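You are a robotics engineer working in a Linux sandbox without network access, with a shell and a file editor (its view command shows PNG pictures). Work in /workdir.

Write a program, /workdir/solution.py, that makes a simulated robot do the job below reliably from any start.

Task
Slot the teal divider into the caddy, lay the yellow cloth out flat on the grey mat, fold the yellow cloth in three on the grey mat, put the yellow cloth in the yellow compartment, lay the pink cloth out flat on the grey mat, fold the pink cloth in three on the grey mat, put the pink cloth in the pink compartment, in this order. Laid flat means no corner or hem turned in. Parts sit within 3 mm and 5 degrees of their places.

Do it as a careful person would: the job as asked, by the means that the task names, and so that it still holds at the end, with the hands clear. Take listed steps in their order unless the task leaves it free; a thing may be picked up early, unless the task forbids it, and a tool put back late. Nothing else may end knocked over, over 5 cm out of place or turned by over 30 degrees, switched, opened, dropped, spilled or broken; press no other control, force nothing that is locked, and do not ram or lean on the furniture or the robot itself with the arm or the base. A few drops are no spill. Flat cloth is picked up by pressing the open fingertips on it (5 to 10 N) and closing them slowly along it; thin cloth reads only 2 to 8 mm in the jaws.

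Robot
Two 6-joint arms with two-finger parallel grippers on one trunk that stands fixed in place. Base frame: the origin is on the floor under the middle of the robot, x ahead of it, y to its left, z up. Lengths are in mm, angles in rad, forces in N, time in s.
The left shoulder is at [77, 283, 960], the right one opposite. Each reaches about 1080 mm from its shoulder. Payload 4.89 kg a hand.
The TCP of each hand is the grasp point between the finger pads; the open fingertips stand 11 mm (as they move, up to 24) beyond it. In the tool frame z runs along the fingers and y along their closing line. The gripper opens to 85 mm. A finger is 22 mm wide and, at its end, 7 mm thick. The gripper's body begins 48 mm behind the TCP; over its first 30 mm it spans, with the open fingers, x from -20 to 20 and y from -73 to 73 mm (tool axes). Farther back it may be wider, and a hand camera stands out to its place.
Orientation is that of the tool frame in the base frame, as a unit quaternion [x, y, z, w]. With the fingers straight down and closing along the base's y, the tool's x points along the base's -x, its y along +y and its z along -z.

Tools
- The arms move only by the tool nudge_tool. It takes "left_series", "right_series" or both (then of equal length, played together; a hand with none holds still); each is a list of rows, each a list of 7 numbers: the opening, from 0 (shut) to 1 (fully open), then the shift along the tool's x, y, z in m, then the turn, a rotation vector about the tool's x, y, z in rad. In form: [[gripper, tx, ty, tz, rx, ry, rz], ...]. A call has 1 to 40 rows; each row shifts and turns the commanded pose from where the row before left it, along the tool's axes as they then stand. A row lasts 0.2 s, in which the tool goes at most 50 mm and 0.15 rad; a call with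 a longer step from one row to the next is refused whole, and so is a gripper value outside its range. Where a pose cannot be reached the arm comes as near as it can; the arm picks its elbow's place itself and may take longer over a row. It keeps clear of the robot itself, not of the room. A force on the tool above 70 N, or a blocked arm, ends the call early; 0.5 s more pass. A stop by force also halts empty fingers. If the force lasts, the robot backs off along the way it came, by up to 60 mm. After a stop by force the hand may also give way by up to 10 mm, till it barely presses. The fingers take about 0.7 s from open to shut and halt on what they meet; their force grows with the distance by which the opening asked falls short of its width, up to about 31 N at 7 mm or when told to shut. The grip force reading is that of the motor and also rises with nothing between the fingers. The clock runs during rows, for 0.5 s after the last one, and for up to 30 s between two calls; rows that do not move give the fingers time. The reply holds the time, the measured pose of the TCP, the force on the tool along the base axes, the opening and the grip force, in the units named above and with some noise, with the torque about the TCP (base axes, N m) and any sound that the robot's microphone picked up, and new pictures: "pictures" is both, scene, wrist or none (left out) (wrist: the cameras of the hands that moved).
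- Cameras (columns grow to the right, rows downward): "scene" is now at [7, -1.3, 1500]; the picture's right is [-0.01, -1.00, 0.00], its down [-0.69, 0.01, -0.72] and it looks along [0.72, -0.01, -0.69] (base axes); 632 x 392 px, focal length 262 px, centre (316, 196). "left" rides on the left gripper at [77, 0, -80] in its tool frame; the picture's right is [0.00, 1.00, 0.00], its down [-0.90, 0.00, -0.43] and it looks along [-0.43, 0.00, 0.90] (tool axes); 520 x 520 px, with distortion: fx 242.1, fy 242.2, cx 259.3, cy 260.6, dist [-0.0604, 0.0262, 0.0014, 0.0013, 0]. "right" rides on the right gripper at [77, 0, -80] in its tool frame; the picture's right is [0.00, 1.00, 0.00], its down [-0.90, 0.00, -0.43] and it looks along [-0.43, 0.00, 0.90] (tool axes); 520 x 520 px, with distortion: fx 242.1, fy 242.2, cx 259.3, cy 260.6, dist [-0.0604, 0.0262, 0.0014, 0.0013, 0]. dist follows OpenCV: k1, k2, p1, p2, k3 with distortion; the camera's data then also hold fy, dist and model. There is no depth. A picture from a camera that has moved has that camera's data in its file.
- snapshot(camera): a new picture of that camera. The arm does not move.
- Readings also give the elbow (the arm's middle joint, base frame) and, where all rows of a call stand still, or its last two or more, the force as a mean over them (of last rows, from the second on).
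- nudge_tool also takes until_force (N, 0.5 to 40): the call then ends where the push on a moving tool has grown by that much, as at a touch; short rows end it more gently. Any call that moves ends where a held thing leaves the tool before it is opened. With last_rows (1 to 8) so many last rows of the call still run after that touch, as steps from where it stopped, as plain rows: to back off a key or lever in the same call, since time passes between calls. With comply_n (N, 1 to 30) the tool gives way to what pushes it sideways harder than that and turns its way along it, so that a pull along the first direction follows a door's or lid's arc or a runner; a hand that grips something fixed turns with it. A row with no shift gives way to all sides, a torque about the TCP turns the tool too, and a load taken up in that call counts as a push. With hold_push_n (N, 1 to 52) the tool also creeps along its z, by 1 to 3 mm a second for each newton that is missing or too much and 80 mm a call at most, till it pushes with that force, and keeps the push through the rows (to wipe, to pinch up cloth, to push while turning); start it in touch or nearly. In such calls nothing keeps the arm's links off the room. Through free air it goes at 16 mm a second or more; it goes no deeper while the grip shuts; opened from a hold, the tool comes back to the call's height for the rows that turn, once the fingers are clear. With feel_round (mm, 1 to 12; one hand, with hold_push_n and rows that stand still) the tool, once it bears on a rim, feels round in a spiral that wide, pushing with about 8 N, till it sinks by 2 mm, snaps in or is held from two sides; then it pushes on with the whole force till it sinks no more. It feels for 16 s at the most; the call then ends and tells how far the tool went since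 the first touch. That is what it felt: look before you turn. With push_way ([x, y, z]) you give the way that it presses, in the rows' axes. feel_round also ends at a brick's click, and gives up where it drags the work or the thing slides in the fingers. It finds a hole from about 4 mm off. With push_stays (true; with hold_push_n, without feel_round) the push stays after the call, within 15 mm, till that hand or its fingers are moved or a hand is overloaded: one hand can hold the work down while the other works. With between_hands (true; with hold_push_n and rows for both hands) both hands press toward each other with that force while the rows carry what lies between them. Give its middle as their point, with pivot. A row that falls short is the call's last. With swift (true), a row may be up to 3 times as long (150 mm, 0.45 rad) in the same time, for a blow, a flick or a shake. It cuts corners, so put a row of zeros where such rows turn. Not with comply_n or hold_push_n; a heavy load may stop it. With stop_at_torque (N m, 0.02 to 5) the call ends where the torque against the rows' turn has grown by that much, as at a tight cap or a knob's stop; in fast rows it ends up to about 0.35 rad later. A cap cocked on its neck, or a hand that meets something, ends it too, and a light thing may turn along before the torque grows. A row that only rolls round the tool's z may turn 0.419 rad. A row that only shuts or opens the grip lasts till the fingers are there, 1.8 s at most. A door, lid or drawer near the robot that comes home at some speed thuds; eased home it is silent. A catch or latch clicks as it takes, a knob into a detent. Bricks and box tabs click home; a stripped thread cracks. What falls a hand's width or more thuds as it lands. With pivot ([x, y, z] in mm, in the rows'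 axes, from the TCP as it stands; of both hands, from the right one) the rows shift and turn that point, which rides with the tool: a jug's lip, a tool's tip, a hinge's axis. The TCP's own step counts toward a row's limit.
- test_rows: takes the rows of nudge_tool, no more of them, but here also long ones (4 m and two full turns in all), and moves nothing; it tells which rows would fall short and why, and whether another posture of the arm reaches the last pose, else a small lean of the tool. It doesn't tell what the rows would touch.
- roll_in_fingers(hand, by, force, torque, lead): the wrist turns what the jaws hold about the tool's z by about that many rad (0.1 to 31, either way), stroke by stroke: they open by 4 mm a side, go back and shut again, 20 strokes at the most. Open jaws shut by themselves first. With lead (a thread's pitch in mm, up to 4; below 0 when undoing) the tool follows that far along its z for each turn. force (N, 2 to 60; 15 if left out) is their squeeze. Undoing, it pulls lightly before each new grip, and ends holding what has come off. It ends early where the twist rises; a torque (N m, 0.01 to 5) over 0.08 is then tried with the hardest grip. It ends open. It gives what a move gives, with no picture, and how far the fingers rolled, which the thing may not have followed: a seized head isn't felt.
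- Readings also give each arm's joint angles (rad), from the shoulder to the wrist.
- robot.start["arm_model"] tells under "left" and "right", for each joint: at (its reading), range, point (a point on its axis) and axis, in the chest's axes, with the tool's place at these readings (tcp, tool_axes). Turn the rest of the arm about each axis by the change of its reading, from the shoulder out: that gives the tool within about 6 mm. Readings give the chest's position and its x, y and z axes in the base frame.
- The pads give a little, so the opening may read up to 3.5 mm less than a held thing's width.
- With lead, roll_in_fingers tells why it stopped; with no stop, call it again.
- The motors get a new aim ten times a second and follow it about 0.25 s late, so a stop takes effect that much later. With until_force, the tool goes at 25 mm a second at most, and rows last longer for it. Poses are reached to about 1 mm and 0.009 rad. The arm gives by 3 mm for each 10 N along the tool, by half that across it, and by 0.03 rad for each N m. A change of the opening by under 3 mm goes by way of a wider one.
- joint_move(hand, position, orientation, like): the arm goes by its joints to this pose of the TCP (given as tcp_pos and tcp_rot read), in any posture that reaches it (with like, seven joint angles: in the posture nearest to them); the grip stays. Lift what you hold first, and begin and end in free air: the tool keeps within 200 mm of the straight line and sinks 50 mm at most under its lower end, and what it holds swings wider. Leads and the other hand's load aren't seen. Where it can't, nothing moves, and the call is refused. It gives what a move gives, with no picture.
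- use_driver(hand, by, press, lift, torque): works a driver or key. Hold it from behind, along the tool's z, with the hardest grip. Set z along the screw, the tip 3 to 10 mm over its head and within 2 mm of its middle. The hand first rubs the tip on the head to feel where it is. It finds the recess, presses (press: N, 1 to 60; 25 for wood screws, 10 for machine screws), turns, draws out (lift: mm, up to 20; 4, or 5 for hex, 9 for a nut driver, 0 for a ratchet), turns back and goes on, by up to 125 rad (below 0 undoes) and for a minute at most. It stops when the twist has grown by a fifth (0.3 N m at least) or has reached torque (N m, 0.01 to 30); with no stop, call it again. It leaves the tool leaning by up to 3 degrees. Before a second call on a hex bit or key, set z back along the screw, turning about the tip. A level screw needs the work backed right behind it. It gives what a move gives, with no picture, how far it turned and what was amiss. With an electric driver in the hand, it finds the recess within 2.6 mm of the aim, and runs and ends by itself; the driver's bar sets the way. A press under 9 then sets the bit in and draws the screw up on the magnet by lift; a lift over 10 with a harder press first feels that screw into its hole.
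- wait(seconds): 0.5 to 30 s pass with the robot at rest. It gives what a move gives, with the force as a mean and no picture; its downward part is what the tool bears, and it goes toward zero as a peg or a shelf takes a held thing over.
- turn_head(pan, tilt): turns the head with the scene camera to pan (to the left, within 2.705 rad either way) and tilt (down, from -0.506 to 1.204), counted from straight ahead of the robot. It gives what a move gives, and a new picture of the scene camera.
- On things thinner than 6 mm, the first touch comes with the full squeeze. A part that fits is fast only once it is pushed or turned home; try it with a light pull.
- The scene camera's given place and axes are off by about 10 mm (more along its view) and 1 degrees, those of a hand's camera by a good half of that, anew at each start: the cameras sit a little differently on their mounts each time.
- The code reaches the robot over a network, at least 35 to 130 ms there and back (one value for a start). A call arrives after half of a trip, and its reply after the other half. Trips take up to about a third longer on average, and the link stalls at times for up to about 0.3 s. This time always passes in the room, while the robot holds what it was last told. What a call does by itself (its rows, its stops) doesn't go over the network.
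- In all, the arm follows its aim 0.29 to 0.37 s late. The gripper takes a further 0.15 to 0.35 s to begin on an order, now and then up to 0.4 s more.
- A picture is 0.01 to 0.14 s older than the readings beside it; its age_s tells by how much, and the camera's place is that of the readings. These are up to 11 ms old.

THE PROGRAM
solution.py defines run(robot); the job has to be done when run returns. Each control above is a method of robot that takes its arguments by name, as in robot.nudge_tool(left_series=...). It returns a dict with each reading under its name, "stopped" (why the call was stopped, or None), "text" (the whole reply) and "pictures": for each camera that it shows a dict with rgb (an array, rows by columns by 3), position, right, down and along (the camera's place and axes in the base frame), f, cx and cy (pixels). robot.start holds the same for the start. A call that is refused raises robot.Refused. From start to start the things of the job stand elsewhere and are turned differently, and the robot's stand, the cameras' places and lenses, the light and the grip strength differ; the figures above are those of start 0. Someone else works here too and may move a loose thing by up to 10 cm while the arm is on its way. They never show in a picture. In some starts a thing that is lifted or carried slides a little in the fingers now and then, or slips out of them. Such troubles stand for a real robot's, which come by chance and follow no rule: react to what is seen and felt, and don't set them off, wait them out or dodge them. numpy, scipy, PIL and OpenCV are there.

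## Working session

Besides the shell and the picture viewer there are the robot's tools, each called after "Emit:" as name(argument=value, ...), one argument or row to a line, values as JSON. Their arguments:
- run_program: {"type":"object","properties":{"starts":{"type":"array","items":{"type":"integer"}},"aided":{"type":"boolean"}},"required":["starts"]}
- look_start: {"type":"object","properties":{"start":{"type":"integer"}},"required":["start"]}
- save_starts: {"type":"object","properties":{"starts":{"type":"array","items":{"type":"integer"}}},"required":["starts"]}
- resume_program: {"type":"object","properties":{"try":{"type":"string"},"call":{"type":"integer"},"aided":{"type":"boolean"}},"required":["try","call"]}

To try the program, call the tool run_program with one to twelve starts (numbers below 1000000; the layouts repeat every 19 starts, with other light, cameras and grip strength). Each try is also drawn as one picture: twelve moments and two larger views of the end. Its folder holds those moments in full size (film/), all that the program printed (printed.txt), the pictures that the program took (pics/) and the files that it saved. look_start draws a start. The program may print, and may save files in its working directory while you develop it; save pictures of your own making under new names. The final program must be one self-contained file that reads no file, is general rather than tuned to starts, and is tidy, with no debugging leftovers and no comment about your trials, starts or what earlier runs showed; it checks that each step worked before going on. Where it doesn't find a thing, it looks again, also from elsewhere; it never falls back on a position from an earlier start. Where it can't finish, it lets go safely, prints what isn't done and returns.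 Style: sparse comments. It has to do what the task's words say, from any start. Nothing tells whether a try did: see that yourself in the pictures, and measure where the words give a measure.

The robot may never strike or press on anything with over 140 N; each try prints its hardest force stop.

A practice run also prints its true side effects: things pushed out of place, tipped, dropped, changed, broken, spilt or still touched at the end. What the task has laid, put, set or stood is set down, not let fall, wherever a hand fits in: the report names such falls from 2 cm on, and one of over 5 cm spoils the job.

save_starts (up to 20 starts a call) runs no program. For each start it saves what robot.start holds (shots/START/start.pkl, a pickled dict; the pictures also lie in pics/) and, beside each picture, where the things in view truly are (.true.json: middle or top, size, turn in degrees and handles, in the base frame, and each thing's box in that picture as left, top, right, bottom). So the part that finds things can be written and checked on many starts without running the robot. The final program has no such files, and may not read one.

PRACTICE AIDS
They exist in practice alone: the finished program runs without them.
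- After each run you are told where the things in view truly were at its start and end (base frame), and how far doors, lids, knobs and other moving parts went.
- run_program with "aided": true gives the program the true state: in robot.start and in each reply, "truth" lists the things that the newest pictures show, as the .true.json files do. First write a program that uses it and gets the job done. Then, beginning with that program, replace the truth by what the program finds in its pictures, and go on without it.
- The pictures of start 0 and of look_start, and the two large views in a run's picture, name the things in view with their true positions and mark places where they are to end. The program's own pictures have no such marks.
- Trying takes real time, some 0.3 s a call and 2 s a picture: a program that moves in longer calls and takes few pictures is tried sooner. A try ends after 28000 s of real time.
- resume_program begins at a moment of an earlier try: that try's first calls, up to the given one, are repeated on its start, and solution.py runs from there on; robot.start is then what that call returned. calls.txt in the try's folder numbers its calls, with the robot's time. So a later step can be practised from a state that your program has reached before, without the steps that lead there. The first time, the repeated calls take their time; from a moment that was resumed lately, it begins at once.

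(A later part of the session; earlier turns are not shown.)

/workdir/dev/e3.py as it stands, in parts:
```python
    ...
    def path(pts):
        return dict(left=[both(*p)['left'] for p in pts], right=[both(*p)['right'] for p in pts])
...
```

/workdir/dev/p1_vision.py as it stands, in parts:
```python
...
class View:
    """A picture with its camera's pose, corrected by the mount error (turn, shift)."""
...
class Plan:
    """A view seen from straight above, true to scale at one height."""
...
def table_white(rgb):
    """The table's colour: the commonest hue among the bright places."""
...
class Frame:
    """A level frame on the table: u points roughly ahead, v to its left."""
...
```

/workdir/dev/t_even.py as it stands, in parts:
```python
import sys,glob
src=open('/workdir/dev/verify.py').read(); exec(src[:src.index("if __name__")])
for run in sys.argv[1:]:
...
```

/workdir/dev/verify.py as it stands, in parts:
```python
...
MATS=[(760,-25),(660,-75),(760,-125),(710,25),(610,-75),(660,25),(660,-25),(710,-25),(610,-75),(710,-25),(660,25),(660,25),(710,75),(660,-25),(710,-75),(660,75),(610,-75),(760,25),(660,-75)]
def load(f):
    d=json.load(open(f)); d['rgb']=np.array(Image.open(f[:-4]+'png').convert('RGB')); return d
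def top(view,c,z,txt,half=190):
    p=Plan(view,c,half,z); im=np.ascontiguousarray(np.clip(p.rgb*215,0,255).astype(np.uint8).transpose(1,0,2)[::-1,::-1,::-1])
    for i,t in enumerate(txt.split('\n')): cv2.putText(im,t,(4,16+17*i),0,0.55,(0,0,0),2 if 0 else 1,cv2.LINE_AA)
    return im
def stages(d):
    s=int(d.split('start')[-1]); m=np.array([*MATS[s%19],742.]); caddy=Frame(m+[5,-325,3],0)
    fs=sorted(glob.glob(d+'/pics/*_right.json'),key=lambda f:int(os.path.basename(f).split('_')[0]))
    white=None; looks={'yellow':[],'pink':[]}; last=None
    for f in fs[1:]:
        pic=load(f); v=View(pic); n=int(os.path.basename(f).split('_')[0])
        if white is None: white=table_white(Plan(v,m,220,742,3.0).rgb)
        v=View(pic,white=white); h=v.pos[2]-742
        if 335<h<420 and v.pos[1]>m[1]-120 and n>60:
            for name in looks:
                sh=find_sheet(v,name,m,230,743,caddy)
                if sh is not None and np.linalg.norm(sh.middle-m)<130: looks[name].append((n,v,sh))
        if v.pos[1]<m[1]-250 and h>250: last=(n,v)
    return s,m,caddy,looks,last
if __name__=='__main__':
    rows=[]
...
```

Emit:
run_program(
  starts=[966182,326426,627919,831379,212106,560379,352156,822435,881079,36369,87879,190603],
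)

```text
start 966182: the program ran to its end; ended at 526 s after 257 calls; force stops 0; side effects: none; picture: runs/043_start966182/film.png
truly, at the start (base frame, mm): caddy divider middle [880.0, -11.0, 768.0], turned -95.0 degrees; yellow cloth middle [648.0, 277.0, 756.0]; grey mat top [660.0, -25.0, 742.0], turned -90.0 degrees; yellow compartment top [665.0, -285.0, 745.0], turned -90.0 degrees; pink cloth middle [818.0, 314.0, 757.0]; pink compartment top [665.0, -415.0, 745.0], turned -90.0 degrees; wash tub middle [734.0, 298.0, 757.0], turned -79.0 degrees; cloth caddy middle [665.0, -350.0, 760.0], turned -90.0 degrees; ring cutter middle [715.0, 470.0, 750.0], turned -90.0 degrees; tin middle [615.0, 470.0, 749.0], turned -78.0 degrees; pink box right side middle [691.0, 568.0, 741.0], turned to 0.0 degrees (shut 90.0, open 0.0); pink box right front ear middle [589.0, 568.0, 741.0], turned to -0.0 degrees (shut 90.0, open 0.0); pink box right back ear middle [793.0, 568.0, 741.0], turned to 0.0 degrees (shut 90.0, open 0.0); pink box right lid wing middle [893.0, 579.0, 741.0], turned to 0.0 degrees (shut 90.0, open 0.0)
truly, at the end (base frame, mm): caddy divider middle [668.0, -348.0, 767.0], turned 0.0 degrees; yellow cloth middle [671.0, -278.0, 751.0]; grey mat top [660.0, -25.0, 742.0], turned -90.0 degrees; yellow compartment top [669.0, -284.0, 745.0], turned -90.0 degrees; pink cloth middle [669.0, -410.0, 749.0]; pink compartment top [668.0, -414.0, 745.0], turned -90.0 degrees; tin middle [615.0, 470.0, 749.0], turned -78.0 degrees; pink box right front ear middle [589.0, 568.0, 741.0], turned to -0.0 degrees (shut 90.0, open 0.0); cloth caddy middle [668.0, -349.0, 760.0], turned -90.0 degrees; ring cutter middle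 [715.0, 470.0, 750.0], turned -90.0 degrees; pink box inner wall middle [533.0, 680.0, 741.0], turned to -0.0 degrees (shut 90.0, open 0.0); pink box right side middle [691.0, 568.0, 741.0], turned to 0.0 degrees (shut 90.0, open 0.0); pink box wall top middle [561.0, 680.0, 741.0], turned to -0.0 degrees (shut 90.0, open 0.0); pink box front wall middle [590.0, 680.0, 741.0], turned to -0.0 degrees (shut 90.0, open 0.0); wash tub middle [735.0, 296.0, 757.0], turned -78.0 degrees; folded teal t-shirt middle [596.0, -756.0, 770.0], turned -89.0 degrees
truly, parts that move: pink box right side turns from 90 (shut) to 0 (open) degrees: 0 at the start, 0 to 0 on the way, 0 at the end; pink box right front ear turns from 90 (shut) to 0 (open) degrees: -0 at the start, -0 to -0 on the way, -0 at the end; pink box right back ear turns from 90 (shut) to 0 (open) degrees: 0 at the start, 0 to 0 on the way, 0 at the end; pink box right lid wing turns from 90 (shut) to 0 (open) degrees: 0 at the start, 0 to 0 on the way, 0 at the end; pink box inner wall turns from 90 (shut) to 0 (open) degrees: -0 at the start, -0 to -0 on the way, -0 at the end; pink box wall top turns from 90 (shut) to 0 (open) degrees: -0 at the start, -0 to -0 on the way, -0 at the end; pink box front wall turns from 90 (shut) to 0 (open) degrees: -0 at the start, -0 to -0 on the way, -0 at the end; pink box back wall turns from 90 (shut) to 0 (open) degrees: -0 at the start, -0 to -0 on the way, -0 at the end

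start 326426: the program ran to its end; ended at 461 s after 232 calls; force stops 0; side effects: none; picture: runs/043_start326426/film.png
truly, at the start (base frame, mm): caddy divider middle [908.0, -57.0, 768.0], turned -78.0 degrees; yellow cloth middle [661.0, 314.0, 756.0]; grey mat top [660.0, -25.0, 742.0], turned -90.0 degrees; yellow compartment top [665.0, -285.0, 745.0], turned -90.0 degrees; pink cloth middle [831.0, 275.0, 757.0]; pink compartment top [665.0, -415.0, 745.0], turned -90.0 degrees; cloth caddy middle [665.0, -350.0, 760.0], turned -90.0 degrees; tin middle [615.0, 470.0, 749.0], turned -78.0 degrees; wash tub middle [748.0, 296.0, 757.0], turned -104.0 degrees; ring cutter middle [715.0, 470.0, 750.0], turned -90.0 degrees; pink box right front ear middle [589.0, 568.0, 741.0], turned to -0.0 degrees (shut 90.0, open 0.0); pink box right side middle [691.0, 568.0, 741.0], turned to 0.0 degrees (shut 90.0, open 0.0); divider rest middle [908.0, -57.0, 749.0], turned -78.0 degrees; pink box right back ear middle [793.0, 568.0, 741.0], turned to 0.0 degrees (shut 90.0, open 0.0); pink box wall top middle [561.0, 680.0, 741.0], turned to -0.0 degrees (shut 90.0, open 0.0); pink box inner wall middle [533.0, 680.0, 741.0], turned to -0.0 degrees (shut 90.0, open 0.0)
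truly, at the end (base frame, mm): caddy divider middle [667.0, -350.0, 767.0], turned -1.0 degrees; yellow cloth middle [664.0, -289.0, 750.0]; grey mat top [660.0, -25.0, 742.0], turned -90.0 degrees; yellow compartment top [668.0, -286.0, 745.0], turned -91.0 degrees; pink cloth middle [668.0, -415.0, 749.0]; pink compartment top [667.0, -416.0, 745.0], turned -91.0 degrees; tin middle [615.0, 470.0, 749.0], turned -78.0 degrees; pink box right front ear middle [589.0, 568.0, 741.0], turned to -0.0 degrees (shut 90.0, open 0.0); cloth caddy middle [667.0, -351.0, 760.0], turned -91.0 degrees; ring cutter middle [715.0, 470.0, 750.0], turned -90.0 degrees; pink box inner wall middle [533.0, 680.0, 741.0], turned to -0.0 degrees (shut 90.0, open 0.0); pink box right side middle [691.0, 568.0, 741.0], turned to 0.0 degrees (shut 90.0, open 0.0); pink box wall top middle [561.0, 680.0, 741.0], turned to -0.0 degrees (shut 90.0, open 0.0); pink box front wall middle [590.0, 680.0, 741.0], turned to -0.0 degrees (shut 90.0, open 0.0); wash tub middle [747.0, 293.0, 757.0], turned -103.0 degrees; pink box middle [691.0, 680.0, 741.0], turned -90.0 degrees
truly, parts that move: pink box right front ear turns from 90 (shut) to 0 (open) degrees: -0 at the start, -0 to -0 on the way, -0 at the end; pink box right side turns from 90 (shut) to 0 (open) degrees: 0 at the start, 0 to 0 on the way, 0 at the end; pink box right back ear turns from 90 (shut) to 0 (open) degrees: 0 at the start, 0 to 0 on the way, 0 at the end; pink box wall top turns from 90 (shut) to 0 (open) degrees: -0 at the start, -0 to -0 on the way, -0 at the end; pink box inner wall turns from 90 (shut) to 0 (open) degrees: -0 at the start, -0 to -0 on the way, -0 at the end; pink box front wall turns from 90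 (shut) to 0 (open) degrees: -0 at the start, -0 to -0 on the way, -0 at the end; pink box right lid wing turns from 90 (shut) to 0 (open) degrees: 0 at the start, 0 to 0 on the way, 0 at the end; pink box back wall turns from 90 (shut) to 0 (open) degrees: -0 at the start, -0 to -0 on the way, -0 at the end

start 627919: the program ran to its end; ended at 443 s after 230 calls; force stops 0; side effects: none; picture: runs/043_start627919/film.png
truly, at the start (base frame, mm): caddy divider middle [950.0, -119.0, 768.0], turned -103.0 degrees; yellow cloth middle [742.0, 307.0, 756.0]; grey mat top [710.0, -25.0, 742.0], turned -90.0 degrees; yellow compartment top [715.0, -285.0, 745.0], turned -90.0 degrees; pink cloth middle [907.0, 250.0, 757.0]; pink compartment top [715.0, -415.0, 745.0], turned -90.0 degrees; cloth caddy middle [715.0, -350.0, 760.0], turned -90.0 degrees; tin middle [665.0, 470.0, 749.0], turned -78.0 degrees; wash tub middle [827.0, 280.0, 757.0], turned -110.0 degrees
truly, at the end (base frame, mm): caddy divider middle [717.0, -352.0, 767.0], turned -1.0 degrees; yellow cloth middle [716.0, -286.0, 751.0]; grey mat top [710.0, -25.0, 742.0], turned -90.0 degrees; yellow compartment top [717.0, -287.0, 745.0], turned -91.0 degrees; pink cloth middle [715.0, -416.0, 749.0]; pink compartment top [716.0, -417.0, 745.0], turned -91.0 degrees; tin middle [665.0, 470.0, 749.0], turned -78.0 degrees; pink box right front ear middle [639.0, 568.0, 741.0], turned to -0.0 degrees (shut 90.0, open 0.0); cloth caddy middle [716.0, -352.0, 760.0], turned -91.0 degrees; pink box inner wall middle [583.0, 680.0, 741.0], turned to -0.0 degrees (shut 90.0, open 0.0); pink box wall top middle [611.0, 680.0, 741.0], turned to -0.0 degrees (shut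 90.0, open 0.0); ring cutter middle [765.0, 470.0, 750.0], turned -90.0 degrees; pink box front wall middle [640.0, 680.0, 741.0], turned to -0.0 degrees (shut 90.0, open 0.0); pink box right side middle [741.0, 568.0, 741.0], turned to 0.0 degrees (shut 90.0, open 0.0)
truly, parts that move: pink box right front ear turns from 90 (shut) to 0 (open) degrees: -0 at the start, -0 to -0 on the way, -0 at the end; pink box inner wall turns from 90 (shut) to 0 (open) degrees: -0 at the start, -0 to -0 on the way, -0 at the end; pink box wall top turns from 90 (shut) to 0 (open) degrees: -0 at the start, -0 to -0 on the way, -0 at the end; pink box front wall turns from 90 (shut) to 0 (open) degrees: -0 at the start, -0 to -0 on the way, -0 at the end; pink box right side turns from 90 (shut) to 0 (open) degrees: 0 at the start, 0 to 0 on the way, 0 at the end; pink box right back ear turns from 90 (shut) to 0 (open) degrees: 0 at the start, 0 to 0 on the way, 0 at the end; pink box right lid wing turns from 90 (shut) to 0 (open) degrees: 0 at the start, 0 to 0 on the way, 0 at the end; pink box back wall turns from 90 (shut) to 0 (open) degrees: -0 at the start, -0 to -0 on the way, -0 at the end

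start 831379: the program ran to its end; ended at 481 s after 236 calls; force stops 0; side effects: none; picture: runs/043_start831379/film.png
truly, at the start (base frame, mm): caddy divider middle [924.0, -5.0, 768.0], turned -90.0 degrees; yellow cloth middle [599.0, 382.0, 756.0]; grey mat top [660.0, 75.0, 742.0], turned -90.0 degrees; yellow compartment top [665.0, -185.0, 745.0], turned -90.0 degrees; pink cloth middle [774.0, 379.0, 757.0]; pink compartment top [665.0, -315.0, 745.0], turned -90.0 degrees; wash tub middle [688.0, 382.0, 757.0], turned -92.0 degrees; cloth caddy middle [665.0, -250.0, 760.0], turned -90.0 degrees; tin middle [615.0, 570.0, 749.0], turned -78.0 degrees; ring cutter middle [715.0, 570.0, 750.0], turned -90.0 degrees; pink box right front ear middle [589.0, 668.0, 741.0], turned to -0.0 degrees (shut 90.0, open 0.0); pink box right side middle [691.0, 668.0, 741.0], turned to 0.0 degrees (shut 90.0, open 0.0)
truly, at the end (base frame, mm): caddy divider middle [669.0, -250.0, 767.0], turned 0.0 degrees; yellow cloth middle [667.0, -184.0, 752.0]; grey mat top [660.0, 75.0, 742.0], turned -90.0 degrees; yellow compartment top [670.0, -185.0, 745.0], turned -90.0 degrees; pink cloth middle [671.0, -315.0, 750.0]; pink compartment top [670.0, -315.0, 745.0], turned -90.0 degrees; tin middle [615.0, 570.0, 749.0], turned -78.0 degrees; folded teal t-shirt middle [596.0, -656.0, 770.0], turned -89.0 degrees; wash tub middle [688.0, 382.0, 757.0], turned -92.0 degrees; folded teal t-shirt middle [593.0, -665.0, 750.0], turned -91.0 degrees; pink box right front ear middle [589.0, 668.0, 741.0], turned to -0.0 degrees (shut 90.0, open 0.0); cloth caddy middle [670.0, -250.0, 760.0], turned -90.0 degrees; ring cutter middle [715.0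, 570.0, 750.0], turned -90.0 degrees; pink box right side middle [691.0, 668.0, 741.0], turned to 0.0 degrees (shut 90.0, open 0.0)
truly, parts that move: pink box right front ear turns from 90 (shut) to 0 (open) degrees: -0 at the start, -0 to -0 on the way, -0 at the end; pink box right side turns from 90 (shut) to 0 (open) degrees: 0 at the start, 0 to 0 on the way, 0 at the end; pink box right back ear turns from 90 (shut) to 0 (open) degrees: 0 at the start, 0 to 0 on the way, 0 at the end; pink box right lid wing turns from 90 (shut) to 0 (open) degrees: 0 at the start, 0 to 0 on the way, 0 at the end; pink box front wall turns from 90 (shut) to 0 (open) degrees: -0 at the start, -0 to -0 on the way, -0 at the end; pink box wall top turns from 90 (shut) to 0 (open) degrees: -0 at the start, -0 to -0 on the way, -0 at the end; pink box inner wall turns from 90 (shut) to 0 (open) degrees: -0 at the start, -0 to -0 on the way, -0 at the end; pink box back wall turns from 90 (shut) to 0 (open) degrees: -0 at the start, -0 to -0 on the way, -0 at the end

start 212106: the program ran to its end; ended at 487 s after 244 calls; force stops 0; side effects: none; picture: runs/043_start212106/film.png
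truly, at the start (base frame, mm): caddy divider middle [967.0, -86.0, 768.0], turned -112.0 degrees; yellow cloth middle [661.0, 268.0, 756.0]; grey mat top [710.0, -25.0, 742.0], turned -90.0 degrees; yellow compartment top [715.0, -285.0, 745.0], turned -90.0 degrees; pink cloth middle [835.0, 283.0, 757.0]; pink compartment top [715.0, -415.0, 745.0], turned -90.0 degrees; cloth caddy middle [715.0, -350.0, 760.0], turned -90.0 degrees; tin middle [665.0, 470.0, 749.0], turned -78.0 degrees; wash tub middle [750.0, 277.0, 757.0], turned -86.0 degrees; ring cutter middle [765.0, 470.0, 750.0], turned -90.0 degrees; pink box right front ear middle [639.0, 568.0, 741.0], turned to -0.0 degrees (shut 90.0, open 0.0); pink box right side middle [741.0, 568.0, 741.0], turned to 0.0 degrees (shut 90.0, open 0.0)
truly, at the end (base frame, mm): caddy divider middle [719.0, -350.0, 767.0], turned 0.0 degrees; yellow cloth middle [713.0, -290.0, 750.0]; grey mat top [710.0, -25.0, 742.0], turned -90.0 degrees; yellow compartment top [720.0, -286.0, 745.0], turned -90.0 degrees; pink cloth middle [725.0, -416.0, 750.0]; pink compartment top [719.0, -416.0, 745.0], turned -90.0 degrees; tin middle [665.0, 470.0, 749.0], turned -78.0 degrees; pink box right front ear middle [639.0, 568.0, 741.0], turned to -0.0 degrees (shut 90.0, open 0.0); cloth caddy middle [719.0, -351.0, 760.0], turned -90.0 degrees; pink box inner wall middle [583.0, 680.0, 741.0], turned to -0.0 degrees (shut 90.0, open 0.0); pink box wall top middle [611.0, 680.0, 741.0], turned to -0.0 degrees (shut 90.0, open 0.0); ring cutter middle [765.0, 470.0, 750.0], turned -90.0 degrees; pink box front wall middle [640.0, 680.0, 741.0], turned to -0.0 degrees (shut 90.0, open 0.0); pink box right side middle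 [741.0, 568.0, 741.0], turned to 0.0 degrees (shut 90.0, open 0.0); wash tub middle [750.0, 277.0, 757.0], turned -86.0 degrees
truly, parts that move: pink box right front ear turns from 90 (shut) to 0 (open) degrees: -0 at the start, -0 to -0 on the way, -0 at the end; pink box right side turns from 90 (shut) to 0 (open) degrees: 0 at the start, 0 to 0 on the way, 0 at the end; pink box inner wall turns from 90 (shut) to 0 (open) degrees: -0 at the start, -0 to -0 on the way, -0 at the end; pink box wall top turns from 90 (shut) to 0 (open) degrees: -0 at the start, -0 to -0 on the way, -0 at the end; pink box front wall turns from 90 (shut) to 0 (open) degrees: -0 at the start, -0 to -0 on the way, -0 at the end; pink box right back ear turns from 90 (shut) to 0 (open) degrees: 0 at the start, 0 to 0 on the way, 0 at the end; pink box right lid wing turns from 90 (shut) to 0 (open) degrees: 0 at the start, 0 to 0 on the way, 0 at the end; pink box back wall turns from 90 (shut) to 0 (open) degrees: -0 at the start, -0 to -0 on the way, -0 at the end

start 560379: the program ran to its end; ended at 434 s after 220 calls; force stops 0; side effects: none; picture: runs/043_start560379/film.png
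truly, at the start (base frame, mm): caddy divider middle [958.0, 84.0, 768.0], turned -84.0 degrees; yellow cloth middle [685.0, 377.0, 756.0]; grey mat top [710.0, 75.0, 742.0], turned -90.0 degrees; yellow compartment top [715.0, -185.0, 745.0], turned -90.0 degrees; pink cloth middle [859.0, 370.0, 757.0]; pink compartment top [715.0, -315.0, 745.0], turned -90.0 degrees; cloth caddy middle [715.0, -250.0, 760.0], turned -90.0 degrees; wash tub middle [774.0, 375.0, 757.0], turned -93.0 degrees; tin middle [665.0, 570.0, 749.0], turned -78.0 degrees
truly, at the end (base frame, mm): caddy divider middle [719.0, -250.0, 767.0], turned 0.0 degrees; yellow cloth middle [717.0, -185.0, 752.0]; grey mat top [710.0, 75.0, 742.0], turned -90.0 degrees; yellow compartment top [720.0, -185.0, 745.0], turned -90.0 degrees; pink cloth middle [722.0, -321.0, 750.0]; pink compartment top [720.0, -315.0, 745.0], turned -90.0 degrees; tin middle [665.0, 570.0, 749.0], turned -78.0 degrees; folded teal t-shirt middle [646.0, -656.0, 770.0], turned -89.0 degrees; folded teal t-shirt middle [643.0, -665.0, 750.0], turned -91.0 degrees; pink box right front ear middle [639.0, 668.0, 741.0], turned to -0.0 degrees (shut 90.0, open 0.0); wash tub middle [774.0, 375.0, 757.0], turned -93.0 degrees; cloth caddy middle [720.0, -250.0, 760.0], turned -90.0 degrees; ring cutter middle [765.0, 570.0, 750.0], turned -90.0 degrees
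truly, parts that move: pink box right front ear turns from 90 (shut) to 0 (open) degrees: -0 at the start, -0 to -0 on the way, -0 at the end; pink box right side turns from 90 (shut) to 0 (open) degrees: 0 at the start, 0 to 0 on the way, 0 at the end; pink box right back ear turns from 90 (shut) to 0 (open) degrees: 0 at the start, 0 to 0 on the way, 0 at the end; pink box right lid wing turns from 90 (shut) to 0 (open) degrees: 0 at the start, 0 to 0 on the way, 0 at the end; pink box front wall turns from 90 (shut) to 0 (open) degrees: -0 at the start, -0 to -0 on the way, -0 at the end; pink box wall top turns from 90 (shut) to 0 (open) degrees: -0 at the start, -0 to -0 on the way, -0 at the end; pink box inner wall turns from 90 (shut) to 0 (open) degrees: -0 at the start, -0 to -0 on the way, -0 at the end; pink box back wall turns from 90 (shut) to 0 (open) degrees: -0 at the start, -0 to -0 on the way, -0 at the end

start 352156: the program ran to its end; ended at 1423 s after 700 calls; force stops 0; side effects: none; picture: runs/043_start352156/film.png
truly, at the start (base frame, mm): caddy divider middle [891.0, 35.0, 768.0], turned -101.0 degrees; yellow cloth middle [673.0, 321.0, 756.0]; grey mat top [660.0, 25.0, 742.0], turned -90.0 degrees; yellow compartment top [665.0, -235.0, 745.0], turned -90.0 degrees; pink cloth middle [847.0, 313.0, 757.0]; pink compartment top [665.0, -365.0, 745.0], turned -90.0 degrees; wash tub middle [762.0, 319.0, 757.0], turned -93.0 degrees; ring cutter middle [715.0, 520.0, 750.0], turned -90.0 degrees; tin middle [615.0, 520.0, 749.0], turned -78.0 degrees; cloth caddy middle [665.0, -300.0, 760.0], turned -90.0 degrees; pink box right side middle [691.0, 618.0, 741.0], turned to 0.0 degrees (shut 90.0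, open 0.0); pink box right front ear middle [589.0, 618.0, 741.0], turned to -0.0 degrees (shut 90.0, open 0.0); pink box right back ear middle [793.0, 619.0, 741.0], turned to 0.0 degrees (shut 90.0, open 0.0)
truly, at the end (base frame, mm): caddy divider middle [669.0, -300.0, 767.0], turned 0.0 degrees; yellow cloth middle [663.0, -226.0, 752.0]; grey mat top [660.0, 25.0, 742.0], turned -90.0 degrees; yellow compartment top [668.0, -235.0, 745.0], turned -90.0 degrees; pink cloth middle [663.0, -365.0, 752.0]; pink compartment top [667.0, -365.0, 745.0], turned -90.0 degrees; tin middle [615.0, 520.0, 749.0], turned -78.0 degrees; pink box right front ear middle [589.0, 618.0, 741.0], turned to -0.0 degrees (shut 90.0, open 0.0); cloth caddy middle [668.0, -300.0, 760.0], turned -90.0 degrees; ring cutter middle [715.0, 520.0, 750.0], turned -90.0 degrees; folded teal t-shirt middle [596.0, -705.0, 770.0], turned -89.0 degrees; pink box right side middle [691.0, 618.0, 741.0], turned to 0.0 degrees (shut 90.0, open 0.0); folded teal t-shirt middle [593.0, -715.0, 750.0], turned -91.0 degrees; pink box inner wall middle [533.0, 730.0, 741.0], turned to -0.0 degrees (shut 90.0, open 0.0); pink box wall top middle [561.0, 730.0, 741.0], turned to -0.0 degrees (shut 90.0, open 0.0); wash tub middle [762.0, 319.0, 757.0], turned -94.0 degrees
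truly, parts that move: pink box right side turns from 90 (shut) to 0 (open) degrees: 0 at the start, 0 to 0 on the way, 0 at the end; pink box right front ear turns from 90 (shut) to 0 (open) degrees: -0 at the start, -0 to -0 on the way, -0 at the end; pink box right back ear turns from 90 (shut) to 0 (open) degrees: 0 at the start, 0 to 0 on the way, 0 at the end; pink box inner wall turns from 90 (shut) to 0 (open) degrees: -0 at the start, -0 to -0 on the way, -0 at the end; pink box wall top turns from 90 (shut) to 0 (open) degrees: -0 at the start, -0 to -0 on the way, -0 at the end; pink box front wall turns from 90 (shut) to 0 (open) degrees: -0 at the start, -0 to -0 on the way, -0 at the end; pink box right lid wing turns from 90 (shut) to 0 (open) degrees: 0 at the start, 0 to 0 on the way, 0 at the end; pink box back wall turns from 90 (shut) to 0 (open) degrees: -0 at the start, -0 to -0 on the way, -0 at the end

start 822435: the program ran to its end; ended at 537 s after 270 calls; force stops 0; side effects: none; picture: runs/043_start822435/film.png
truly, at the start (base frame, mm): caddy divider middle [904.0, -158.0, 768.0], turned -101.0 degrees; yellow cloth middle [596.0, 238.0, 756.0]; grey mat top [660.0, -75.0, 742.0], turned -90.0 degrees; yellow compartment top [665.0, -335.0, 745.0], turned -90.0 degrees; pink cloth middle [769.0, 218.0, 757.0]; pink compartment top [665.0, -465.0, 745.0], turned -90.0 degrees; cloth caddy middle [665.0, -400.0, 760.0], turned -90.0 degrees; wash tub middle [685.0, 230.0, 757.0], turned -97.0 degrees; tin middle [615.0, 420.0, 749.0], turned -78.0 degrees; ring cutter middle [715.0, 420.0, 750.0], turned -90.0 degrees
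truly, at the end (base frame, mm): caddy divider middle [667.0, -401.0, 767.0], turned 0.0 degrees; yellow cloth middle [662.0, -333.0, 750.0]; grey mat top [660.0, -75.0, 742.0], turned -90.0 degrees; yellow compartment top [666.0, -336.0, 745.0], turned -90.0 degrees; pink cloth middle [672.0, -465.0, 751.0]; pink compartment top [666.0, -466.0, 745.0], turned -90.0 degrees; tin middle [615.0, 420.0, 749.0], turned -78.0 degrees; pink box right front ear middle [589.0, 518.0, 741.0], turned to -0.0 degrees (shut 90.0, open 0.0); cloth caddy middle [666.0, -401.0, 760.0], turned -90.0 degrees; pink box inner wall middle [533.0, 630.0, 741.0], turned to -0.0 degrees (shut 90.0, open 0.0); pink box wall top middle [561.0, 630.0, 741.0], turned to -0.0 degrees (shut 90.0, open 0.0); pink box front wall middle [590.0, 630.0, 741.0], turned to -0.0 degrees (shut 90.0, open 0.0); ring cutter middle [715.0, 420.0, 750.0], turned -90.0 degrees; pink box right side middle [691.0, 518.0, 741.0], turned to 0.0 degrees (shut 90.0, open 0.0); pink box middle [691.0, 630.0, 741.0], turned -90.0 degrees; wash tub middle [684.0, 228.0, 757.0], turned -98.0 degrees
truly, parts that move: pink box right front ear turns from 90 (shut) to 0 (open) degrees: -0 at the start, -0 to -0 on the way, -0 at the end; pink box inner wall turns from 90 (shut) to 0 (open) degrees: -0 at the start, -0 to -0 on the way, -0 at the end; pink box wall top turns from 90 (shut) to 0 (open) degrees: -0 at the start, -0 to -0 on the way, -0 at the end; pink box front wall turns from 90 (shut) to 0 (open) degrees: -0 at the start, -0 to -0 on the way, -0 at the end; pink box right side turns from 90 (shut) to 0 (open) degrees: 0 at the start, 0 to 0 on the way, 0 at the end; pink box right back ear turns from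 90 (shut) to 0 (open) degrees: 0 at the start, 0 to 0 on the way, 0 at the end; pink box right lid wing turns from 90 (shut) to 0 (open) degrees: 0 at the start, 0 to 0 on the way, 0 at the end; pink box back wall turns from 90 (shut) to 0 (open) degrees: -0 at the start, -0 to -0 on the way, -0 at the end

start 881079: the program ran to its end; ended at 1494 s after 731 calls; force stops 0; side effects: none; picture: runs/043_start881079/film.png
truly, at the start (base frame, mm): caddy divider middle [878.0, 23.0, 768.0], turned -84.0 degrees; yellow cloth middle [614.0, 315.0, 756.0]; grey mat top [660.0, 25.0, 742.0], turned -90.0 degrees; yellow compartment top [665.0, -235.0, 745.0], turned -90.0 degrees; pink cloth middle [789.0, 315.0, 757.0]; pink compartment top [665.0, -365.0, 745.0], turned -90.0 degrees; cloth caddy middle [665.0, -300.0, 760.0], turned -90.0 degrees; wash tub middle [703.0, 317.0, 757.0], turned -91.0 degrees; tin middle [615.0, 520.0, 749.0], turned -78.0 degrees; ring cutter middle [715.0, 520.0, 750.0], turned -90.0 degrees; divider rest middle [878.0, 23.0, 749.0], turned -84.0 degrees
truly, at the end (base frame, mm): caddy divider middle [669.0, -300.0, 767.0], turned -1.0 degrees; yellow cloth middle [673.0, -245.0, 749.0]; grey mat top [660.0, 25.0, 742.0], turned -90.0 degrees; yellow compartment top [671.0, -235.0, 745.0], turned -91.0 degrees; pink cloth middle [692.0, -131.0, 762.0]; pink compartment top [669.0, -365.0, 745.0], turned -91.0 degrees; tin middle [615.0, 520.0, 749.0], turned -78.0 degrees; pink box right front ear middle [589.0, 618.0, 741.0], turned to -0.0 degrees (shut 90.0, open 0.0); cloth caddy middle [670.0, -300.0, 760.0], turned -91.0 degrees; ring cutter middle [715.0, 520.0, 750.0], turned -90.0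 degrees; wash tub middle [703.0, 317.0, 757.0], turned -91.0 degrees; folded teal t-shirt middle [596.0, -706.0, 770.0], turned -89.0 degrees; pink box right side middle [691.0, 618.0, 741.0], turned to 0.0 degrees (shut 90.0, open 0.0); folded teal t-shirt middle [593.0, -715.0, 750.0], turned -91.0 degrees; pink box inner wall middle [533.0, 730.0, 741.0], turned to -0.0 degrees (shut 90.0, open 0.0); pink box wall top middle [561.0, 730.0, 741.0], turned to -0.0 degrees (shut 90.0, open 0.0)
truly, parts that move: pink box right front ear turns from 90 (shut) to 0 (open) degrees: -0 at the start, -0 to -0 on the way, -0 at the end; pink box right side turns from 90 (shut) to 0 (open) degrees: 0 at the start, 0 to 0 on the way, 0 at the end; pink box inner wall turns from 90 (shut) to 0 (open) degrees: -0 at the start, -0 to -0 on the way, -0 at the end; pink box wall top turns from 90 (shut) to 0 (open) degrees: -0 at the start, -0 to -0 on the way, -0 at the end; pink box front wall turns from 90 (shut) to 0 (open) degrees: -0 at the start, -0 to -0 on the way, -0 at the end; pink box right back ear turns from 90 (shut) to 0 (open) degrees: 0 at the start, 0 to 0 on the way, 0 at the end; pink box right lid wing turns from 90 (shut) to 0 (open) degrees: 0 at the start, 0 to 0 on the way, 0 at the end; pink box back wall turns from 90 (shut) to 0 (open) degrees: -0 at the start, -0 to -0 on the way, -0 at the end
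Stopped: the pink cloth could not be laid flat. Not done: lay out, fold and store the pink cloth.

start 36369: the program ran to its end; ended at 509 s after 252 calls; force stops 0; side effects: none; picture: runs/043_start36369/film.png
truly, at the start (base frame, mm): caddy divider middle [925.0, 15.0, 768.0], turned -93.0 degrees; yellow cloth middle [708.0, 301.0, 756.0]; grey mat top [710.0, 25.0, 742.0], turned -90.0 degrees; yellow compartment top [715.0, -235.0, 745.0], turned -90.0 degrees; pink cloth middle [883.0, 308.0, 757.0]; pink compartment top [715.0, -365.0, 745.0], turned -90.0 degrees; tin middle [665.0, 520.0, 749.0], turned -78.0 degrees; ring cutter middle [765.0, 520.0, 750.0], turned -90.0 degrees; pink box right front ear middle [639.0, 618.0, 741.0], turned to -0.0 degrees (shut 90.0, open 0.0); wash tub middle [797.0, 307.0, 757.0], turned -89.0 degrees; pink box right side middle [741.0, 618.0, 741.0], turned to 0.0 degrees (shut 90.0, open 0.0); pink box right back ear middle [843.0, 618.0, 741.0], turned to 0.0 degrees (shut 90.0, open 0.0); pink box front wall middle [640.0, 730.0, 741.0], turned to -0.0 degrees (shut 90.0, open 0.0); pink box wall top middle [611.0, 730.0, 741.0], turned to -0.0 degrees (shut 90.0, open 0.0); pink box middle [741.0, 730.0, 741.0], turned -90.0 degrees; pink box inner wall middle [583.0, 730.0, 741.0], turned to -0.0 degrees (shut 90.0, open 0.0)
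truly, at the end (base frame, mm): caddy divider middle [719.0, -299.0, 767.0], turned 0.0 degrees; yellow cloth middle [719.0, -231.0, 749.0]; grey mat top [710.0, 25.0, 742.0], turned -90.0 degrees; yellow compartment top [719.0, -234.0, 745.0], turned -90.0 degrees; pink cloth middle [722.0, -359.0, 752.0]; pink compartment top [720.0, -364.0, 745.0], turned -90.0 degrees; tin middle [665.0, 520.0, 749.0], turned -78.0 degrees; pink box right front ear middle [639.0, 618.0, 741.0], turned to -0.0 degrees (shut 90.0, open 0.0); cloth caddy middle [719.0, -299.0, 760.0], turned -90.0 degrees; folded teal t-shirt middle [646.0, -706.0, 770.0], turned -89.0 degrees; ring cutter middle [765.0, 520.0, 750.0], turned -90.0 degrees; folded teal t-shirt middle [643.0, -715.0, 750.0], turned -91.0 degrees; pink box inner wall middle [583.0, 730.0, 741.0], turned to -0.0 degrees (shut 90.0, open 0.0); pink box right side middle [741.0, 618.0, 741.0], turned to 0.0 degrees (shut 90.0, open 0.0); pink box wall top middle [611.0, 730.0, 741.0], turned to -0.0 degrees (shut 90.0, open 0.0)
truly, parts that move: pink box right front ear turns from 90 (shut) to 0 (open) degrees: -0 at the start, -0 to -0 on the way, -0 at the end; pink box right side turns from 90 (shut) to 0 (open) degrees: 0 at the start, 0 to 0 on the way, 0 at the end; pink box right back ear turns from 90 (shut) to 0 (open) degrees: 0 at the start, 0 to 0 on the way, 0 at the end; pink box front wall turns from 90 (shut) to 0 (open) degrees: -0 at the start, -0 to -0 on the way, -0 at the end; pink box wall top turns from 90 (shut) to 0 (open) degrees: -0 at the start, -0 to -0 on the way, -0 at the end; pink box inner wall turns from 90 (shut) to 0 (open) degrees: -0 at the start, -0 to -0 on the way, -0 at the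 end; pink box right lid wing turns from 90 (shut) to 0 (open) degrees: 0 at the start, 0 to 0 on the way, 0 at the end; pink box back wall turns from 90 (shut) to 0 (open) degrees: -0 at the start, -0 to -0 on the way, -0 at the end

start 87879: the program ran to its end; ended at 515 s after 259 calls; force stops 0; side effects: none; picture: runs/043_start87879/film.png
truly, at the start (base frame, mm): caddy divider middle [845.0, -175.0, 768.0], turned -98.0 degrees; yellow cloth middle [555.0, 252.0, 756.0]; grey mat top [610.0, -75.0, 742.0], turned -90.0 degrees; yellow compartment top [615.0, -335.0, 745.0], turned -90.0 degrees; pink cloth middle [729.0, 261.0, 757.0]; pink compartment top [615.0, -465.0, 745.0], turned -90.0 degrees; cloth caddy middle [615.0, -400.0, 760.0], turned -90.0 degrees; wash tub middle [644.0, 258.0, 757.0], turned -88.0 degrees; divider rest middle [845.0, -175.0, 749.0], turned -98.0 degrees; tin middle [565.0, 420.0, 749.0], turned -78.0 degrees; ring cutter middle [665.0, 420.0, 750.0], turned -90.0 degrees
truly, at the end (base frame, mm): caddy divider middle [621.0, -404.0, 767.0], turned -1.0 degrees; yellow cloth middle [624.0, -339.0, 750.0]; grey mat top [610.0, -75.0, 742.0], turned -90.0 degrees; yellow compartment top [623.0, -338.0, 745.0], turned -91.0 degrees; pink cloth middle [619.0, -459.0, 751.0]; pink compartment top [620.0, -468.0, 745.0], turned -91.0 degrees; tin middle [565.0, 420.0, 749.0], turned -78.0 degrees; pink box right front ear middle [539.0, 518.0, 741.0], turned to -0.0 degrees (shut 90.0, open 0.0); cloth caddy middle [621.0, -403.0, 760.0], turned -91.0 degrees; ring cutter middle [665.0, 420.0, 750.0], turned -90.0 degrees; pink box right side middle [641.0, 518.0, 741.0], turned to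 0.0 degrees (shut 90.0, open 0.0); pink box inner wall middle [483.0, 630.0, 741.0], turned to -0.0 degrees (shut 90.0, open 0.0); pink box wall top middle [511.0, 630.0, 741.0], turned to -0.0 degrees (shut 90.0, open 0.0); pink box front wall middle [540.0, 630.0, 741.0], turned to -0.0 degrees (shut 90.0, open 0.0); wash tub middle [643.0, 256.0, 757.0], turned -88.0 degrees; pink box middle [641.0, 630.0, 741.0], turned -90.0 degrees
truly, parts that move: pink box right front ear turns from 90 (shut) to 0 (open) degrees: -0 at the start, -0 to -0 on the way, -0 at the end; pink box right side turns from 90 (shut) to 0 (open) degrees: 0 at the start, 0 to 0 on the way, 0 at the end; pink box inner wall turns from 90 (shut) to 0 (open) degrees: -0 at the start, -0 to -0 on the way, -0 at the end; pink box wall top turns from 90 (shut) to 0 (open) degrees: -0 at the start, -0 to -0 on the way, -0 at the end; pink box front wall turns from 90 (shut) to 0 (open) degrees: -0 at the start, -0 to -0 on the way, -0 at the end; pink box right back ear turns from 90 (shut) to 0 (open) degrees: 0 at the start, 0 to 0 on the way, 0 at the end; pink box right lid wing turns from 90 (shut) to 0 (open) degrees: 0 at the start, 0 to 0 on the way, 0 at the end; pink box back wall turns from 90 (shut) to 0 (open) degrees: -0 at the start, -0 to -0 on the way, -0 at the end

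start 190603: the program ran to its end; ended at 484 s after 243 calls; force stops 0; side effects: none; picture: runs/043_start190603/film.png
truly, at the start (base frame, mm): caddy divider middle [961.0, -185.0, 768.0], turned -109.0 degrees; yellow cloth middle [633.0, 209.0, 756.0]; grey mat top [710.0, -75.0, 742.0], turned -90.0 degrees; yellow compartment top [715.0, -335.0, 745.0], turned -90.0 degrees; pink cloth middle [807.0, 207.0, 757.0]; pink compartment top [715.0, -465.0, 745.0], turned -90.0 degrees; wash tub middle [722.0, 210.0, 757.0], turned -91.0 degrees; cloth caddy middle [715.0, -400.0, 760.0], turned -90.0 degrees; tin middle [665.0, 420.0, 749.0], turned -78.0 degrees; ring cutter middle [765.0, 420.0, 750.0], turned -90.0 degrees; divider rest middle [961.0, -185.0, 749.0], turned -109.0 degrees; pink box right front ear middle [639.0, 518.0, 741.0], turned to -0.0 degrees (shut 90.0, open 0.0)
truly, at the end (base frame, mm): caddy divider middle [717.0, -399.0, 767.0], turned 0.0 degrees; yellow cloth middle [712.0, -333.0, 749.0]; grey mat top [710.0, -75.0, 742.0], turned -90.0 degrees; yellow compartment top [717.0, -334.0, 745.0], turned -90.0 degrees; pink cloth middle [712.0, -465.0, 750.0]; pink compartment top [717.0, -464.0, 745.0], turned -90.0 degrees; tin middle [665.0, 420.0, 749.0], turned -78.0 degrees; pink box right front ear middle [639.0, 518.0, 741.0], turned to -0.0 degrees (shut 90.0, open 0.0); pink box inner wall middle [583.0, 630.0, 741.0], turned to -0.0 degrees (shut 90.0, open 0.0); cloth caddy middle [717.0, -399.0, 760.0], turned -90.0 degrees; pink box wall top middle [611.0, 630.0, 741.0], turned to -0.0 degrees (shut 90.0, open 0.0); pink box front wall middle [640.0, 630.0, 741.0], turned to -0.0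 degrees (shut 90.0, open 0.0); pink box right side middle [741.0, 518.0, 741.0], turned to 0.0 degrees (shut 90.0, open 0.0); ring cutter middle [765.0, 420.0, 750.0], turned -90.0 degrees; pink box middle [741.0, 630.0, 741.0], turned -90.0 degrees
truly, parts that move: pink box right front ear turns from 90 (shut) to 0 (open) degrees: -0 at the start, -0 to -0 on the way, -0 at the end; pink box inner wall turns from 90 (shut) to 0 (open) degrees: -0 at the start, -0 to -0 on the way, -0 at the end; pink box wall top turns from 90 (shut) to 0 (open) degrees: -0 at the start, -0 to -0 on the way, -0 at the end; pink box front wall turns from 90 (shut) to 0 (open) degrees: -0 at the start, -0 to -0 on the way, -0 at the end; pink box right side turns from 90 (shut) to 0 (open) degrees: 0 at the start, 0 to 0 on the way, 0 at the end; pink box right back ear turns from 90 (shut) to 0 (open) degrees: 0 at the start, 0 to 0 on the way, 0 at the end; pink box right lid wing turns from 90 (shut) to 0 (open) degrees: 0 at the start, 0 to 0 on the way, 0 at the end; pink box back wall turns from 90 (shut) to 0 (open) degrees: -0 at the start, -0 to -0 on the way, -0 at the end
```

```bash
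cd /workdir && cat > dev/seq.py <<'E'
# all overhead looks of one try as a contact sheet
import sys
src=open('/workdir/dev/verify.py').read(); exec(src[:src.index("if __name__")])
d=sys.argv[1]; s=int(d.split('start')[-1]); m=np.array([*MATS[s%19],742.]); caddy=Frame(m+[5,-325,3],0)
lo,hi=(int(sys.argv[2]),int(sys.argv[3])) if len(sys.argv)>3 else (0,9999)
fs=sorted(glob.glob(d+'/pics/*_right.json'),key=lambda f:int(os.path.basename(f).split('_')[0]))
white=None; tiles=[]
for f in fs[1:]:
    pic=load(f); v=View(pic); n=int(os.path.basename(f).split('_')[0])
    if white is None: white=table_white(Plan(v,m,220,742,3.0).rgb)
    v=View(pic,white=white); h=v.pos[2]-742
    if 335<h<420 and n>60 and lo<=n<=hi:
        tiles.append(cv2.resize(top(v,m+[0,-40,0],743,'',240),(240,240),interpolation=cv2.INTER_AREA)); cv2.putText(tiles[-1],f'#{n}',(4,16),0,0.6,(0,0,255),2)
W=8
while len(tiles)%W: tiles.append(0*tiles[0])
cv2.imwrite('/workdir/v/seq.png',np.vstack([np.hstack(tiles[i:i+W]) for i in range(0,len(tiles),W)])); print(len(tiles))
E
python3 dev/seq.py runs/043_start881079 && cp v/seq.png v/seqA.png; python3 dev/seq.py runs/043_start352156 && cp v/seq.png v/seqB.png
```

```text
72
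48
```

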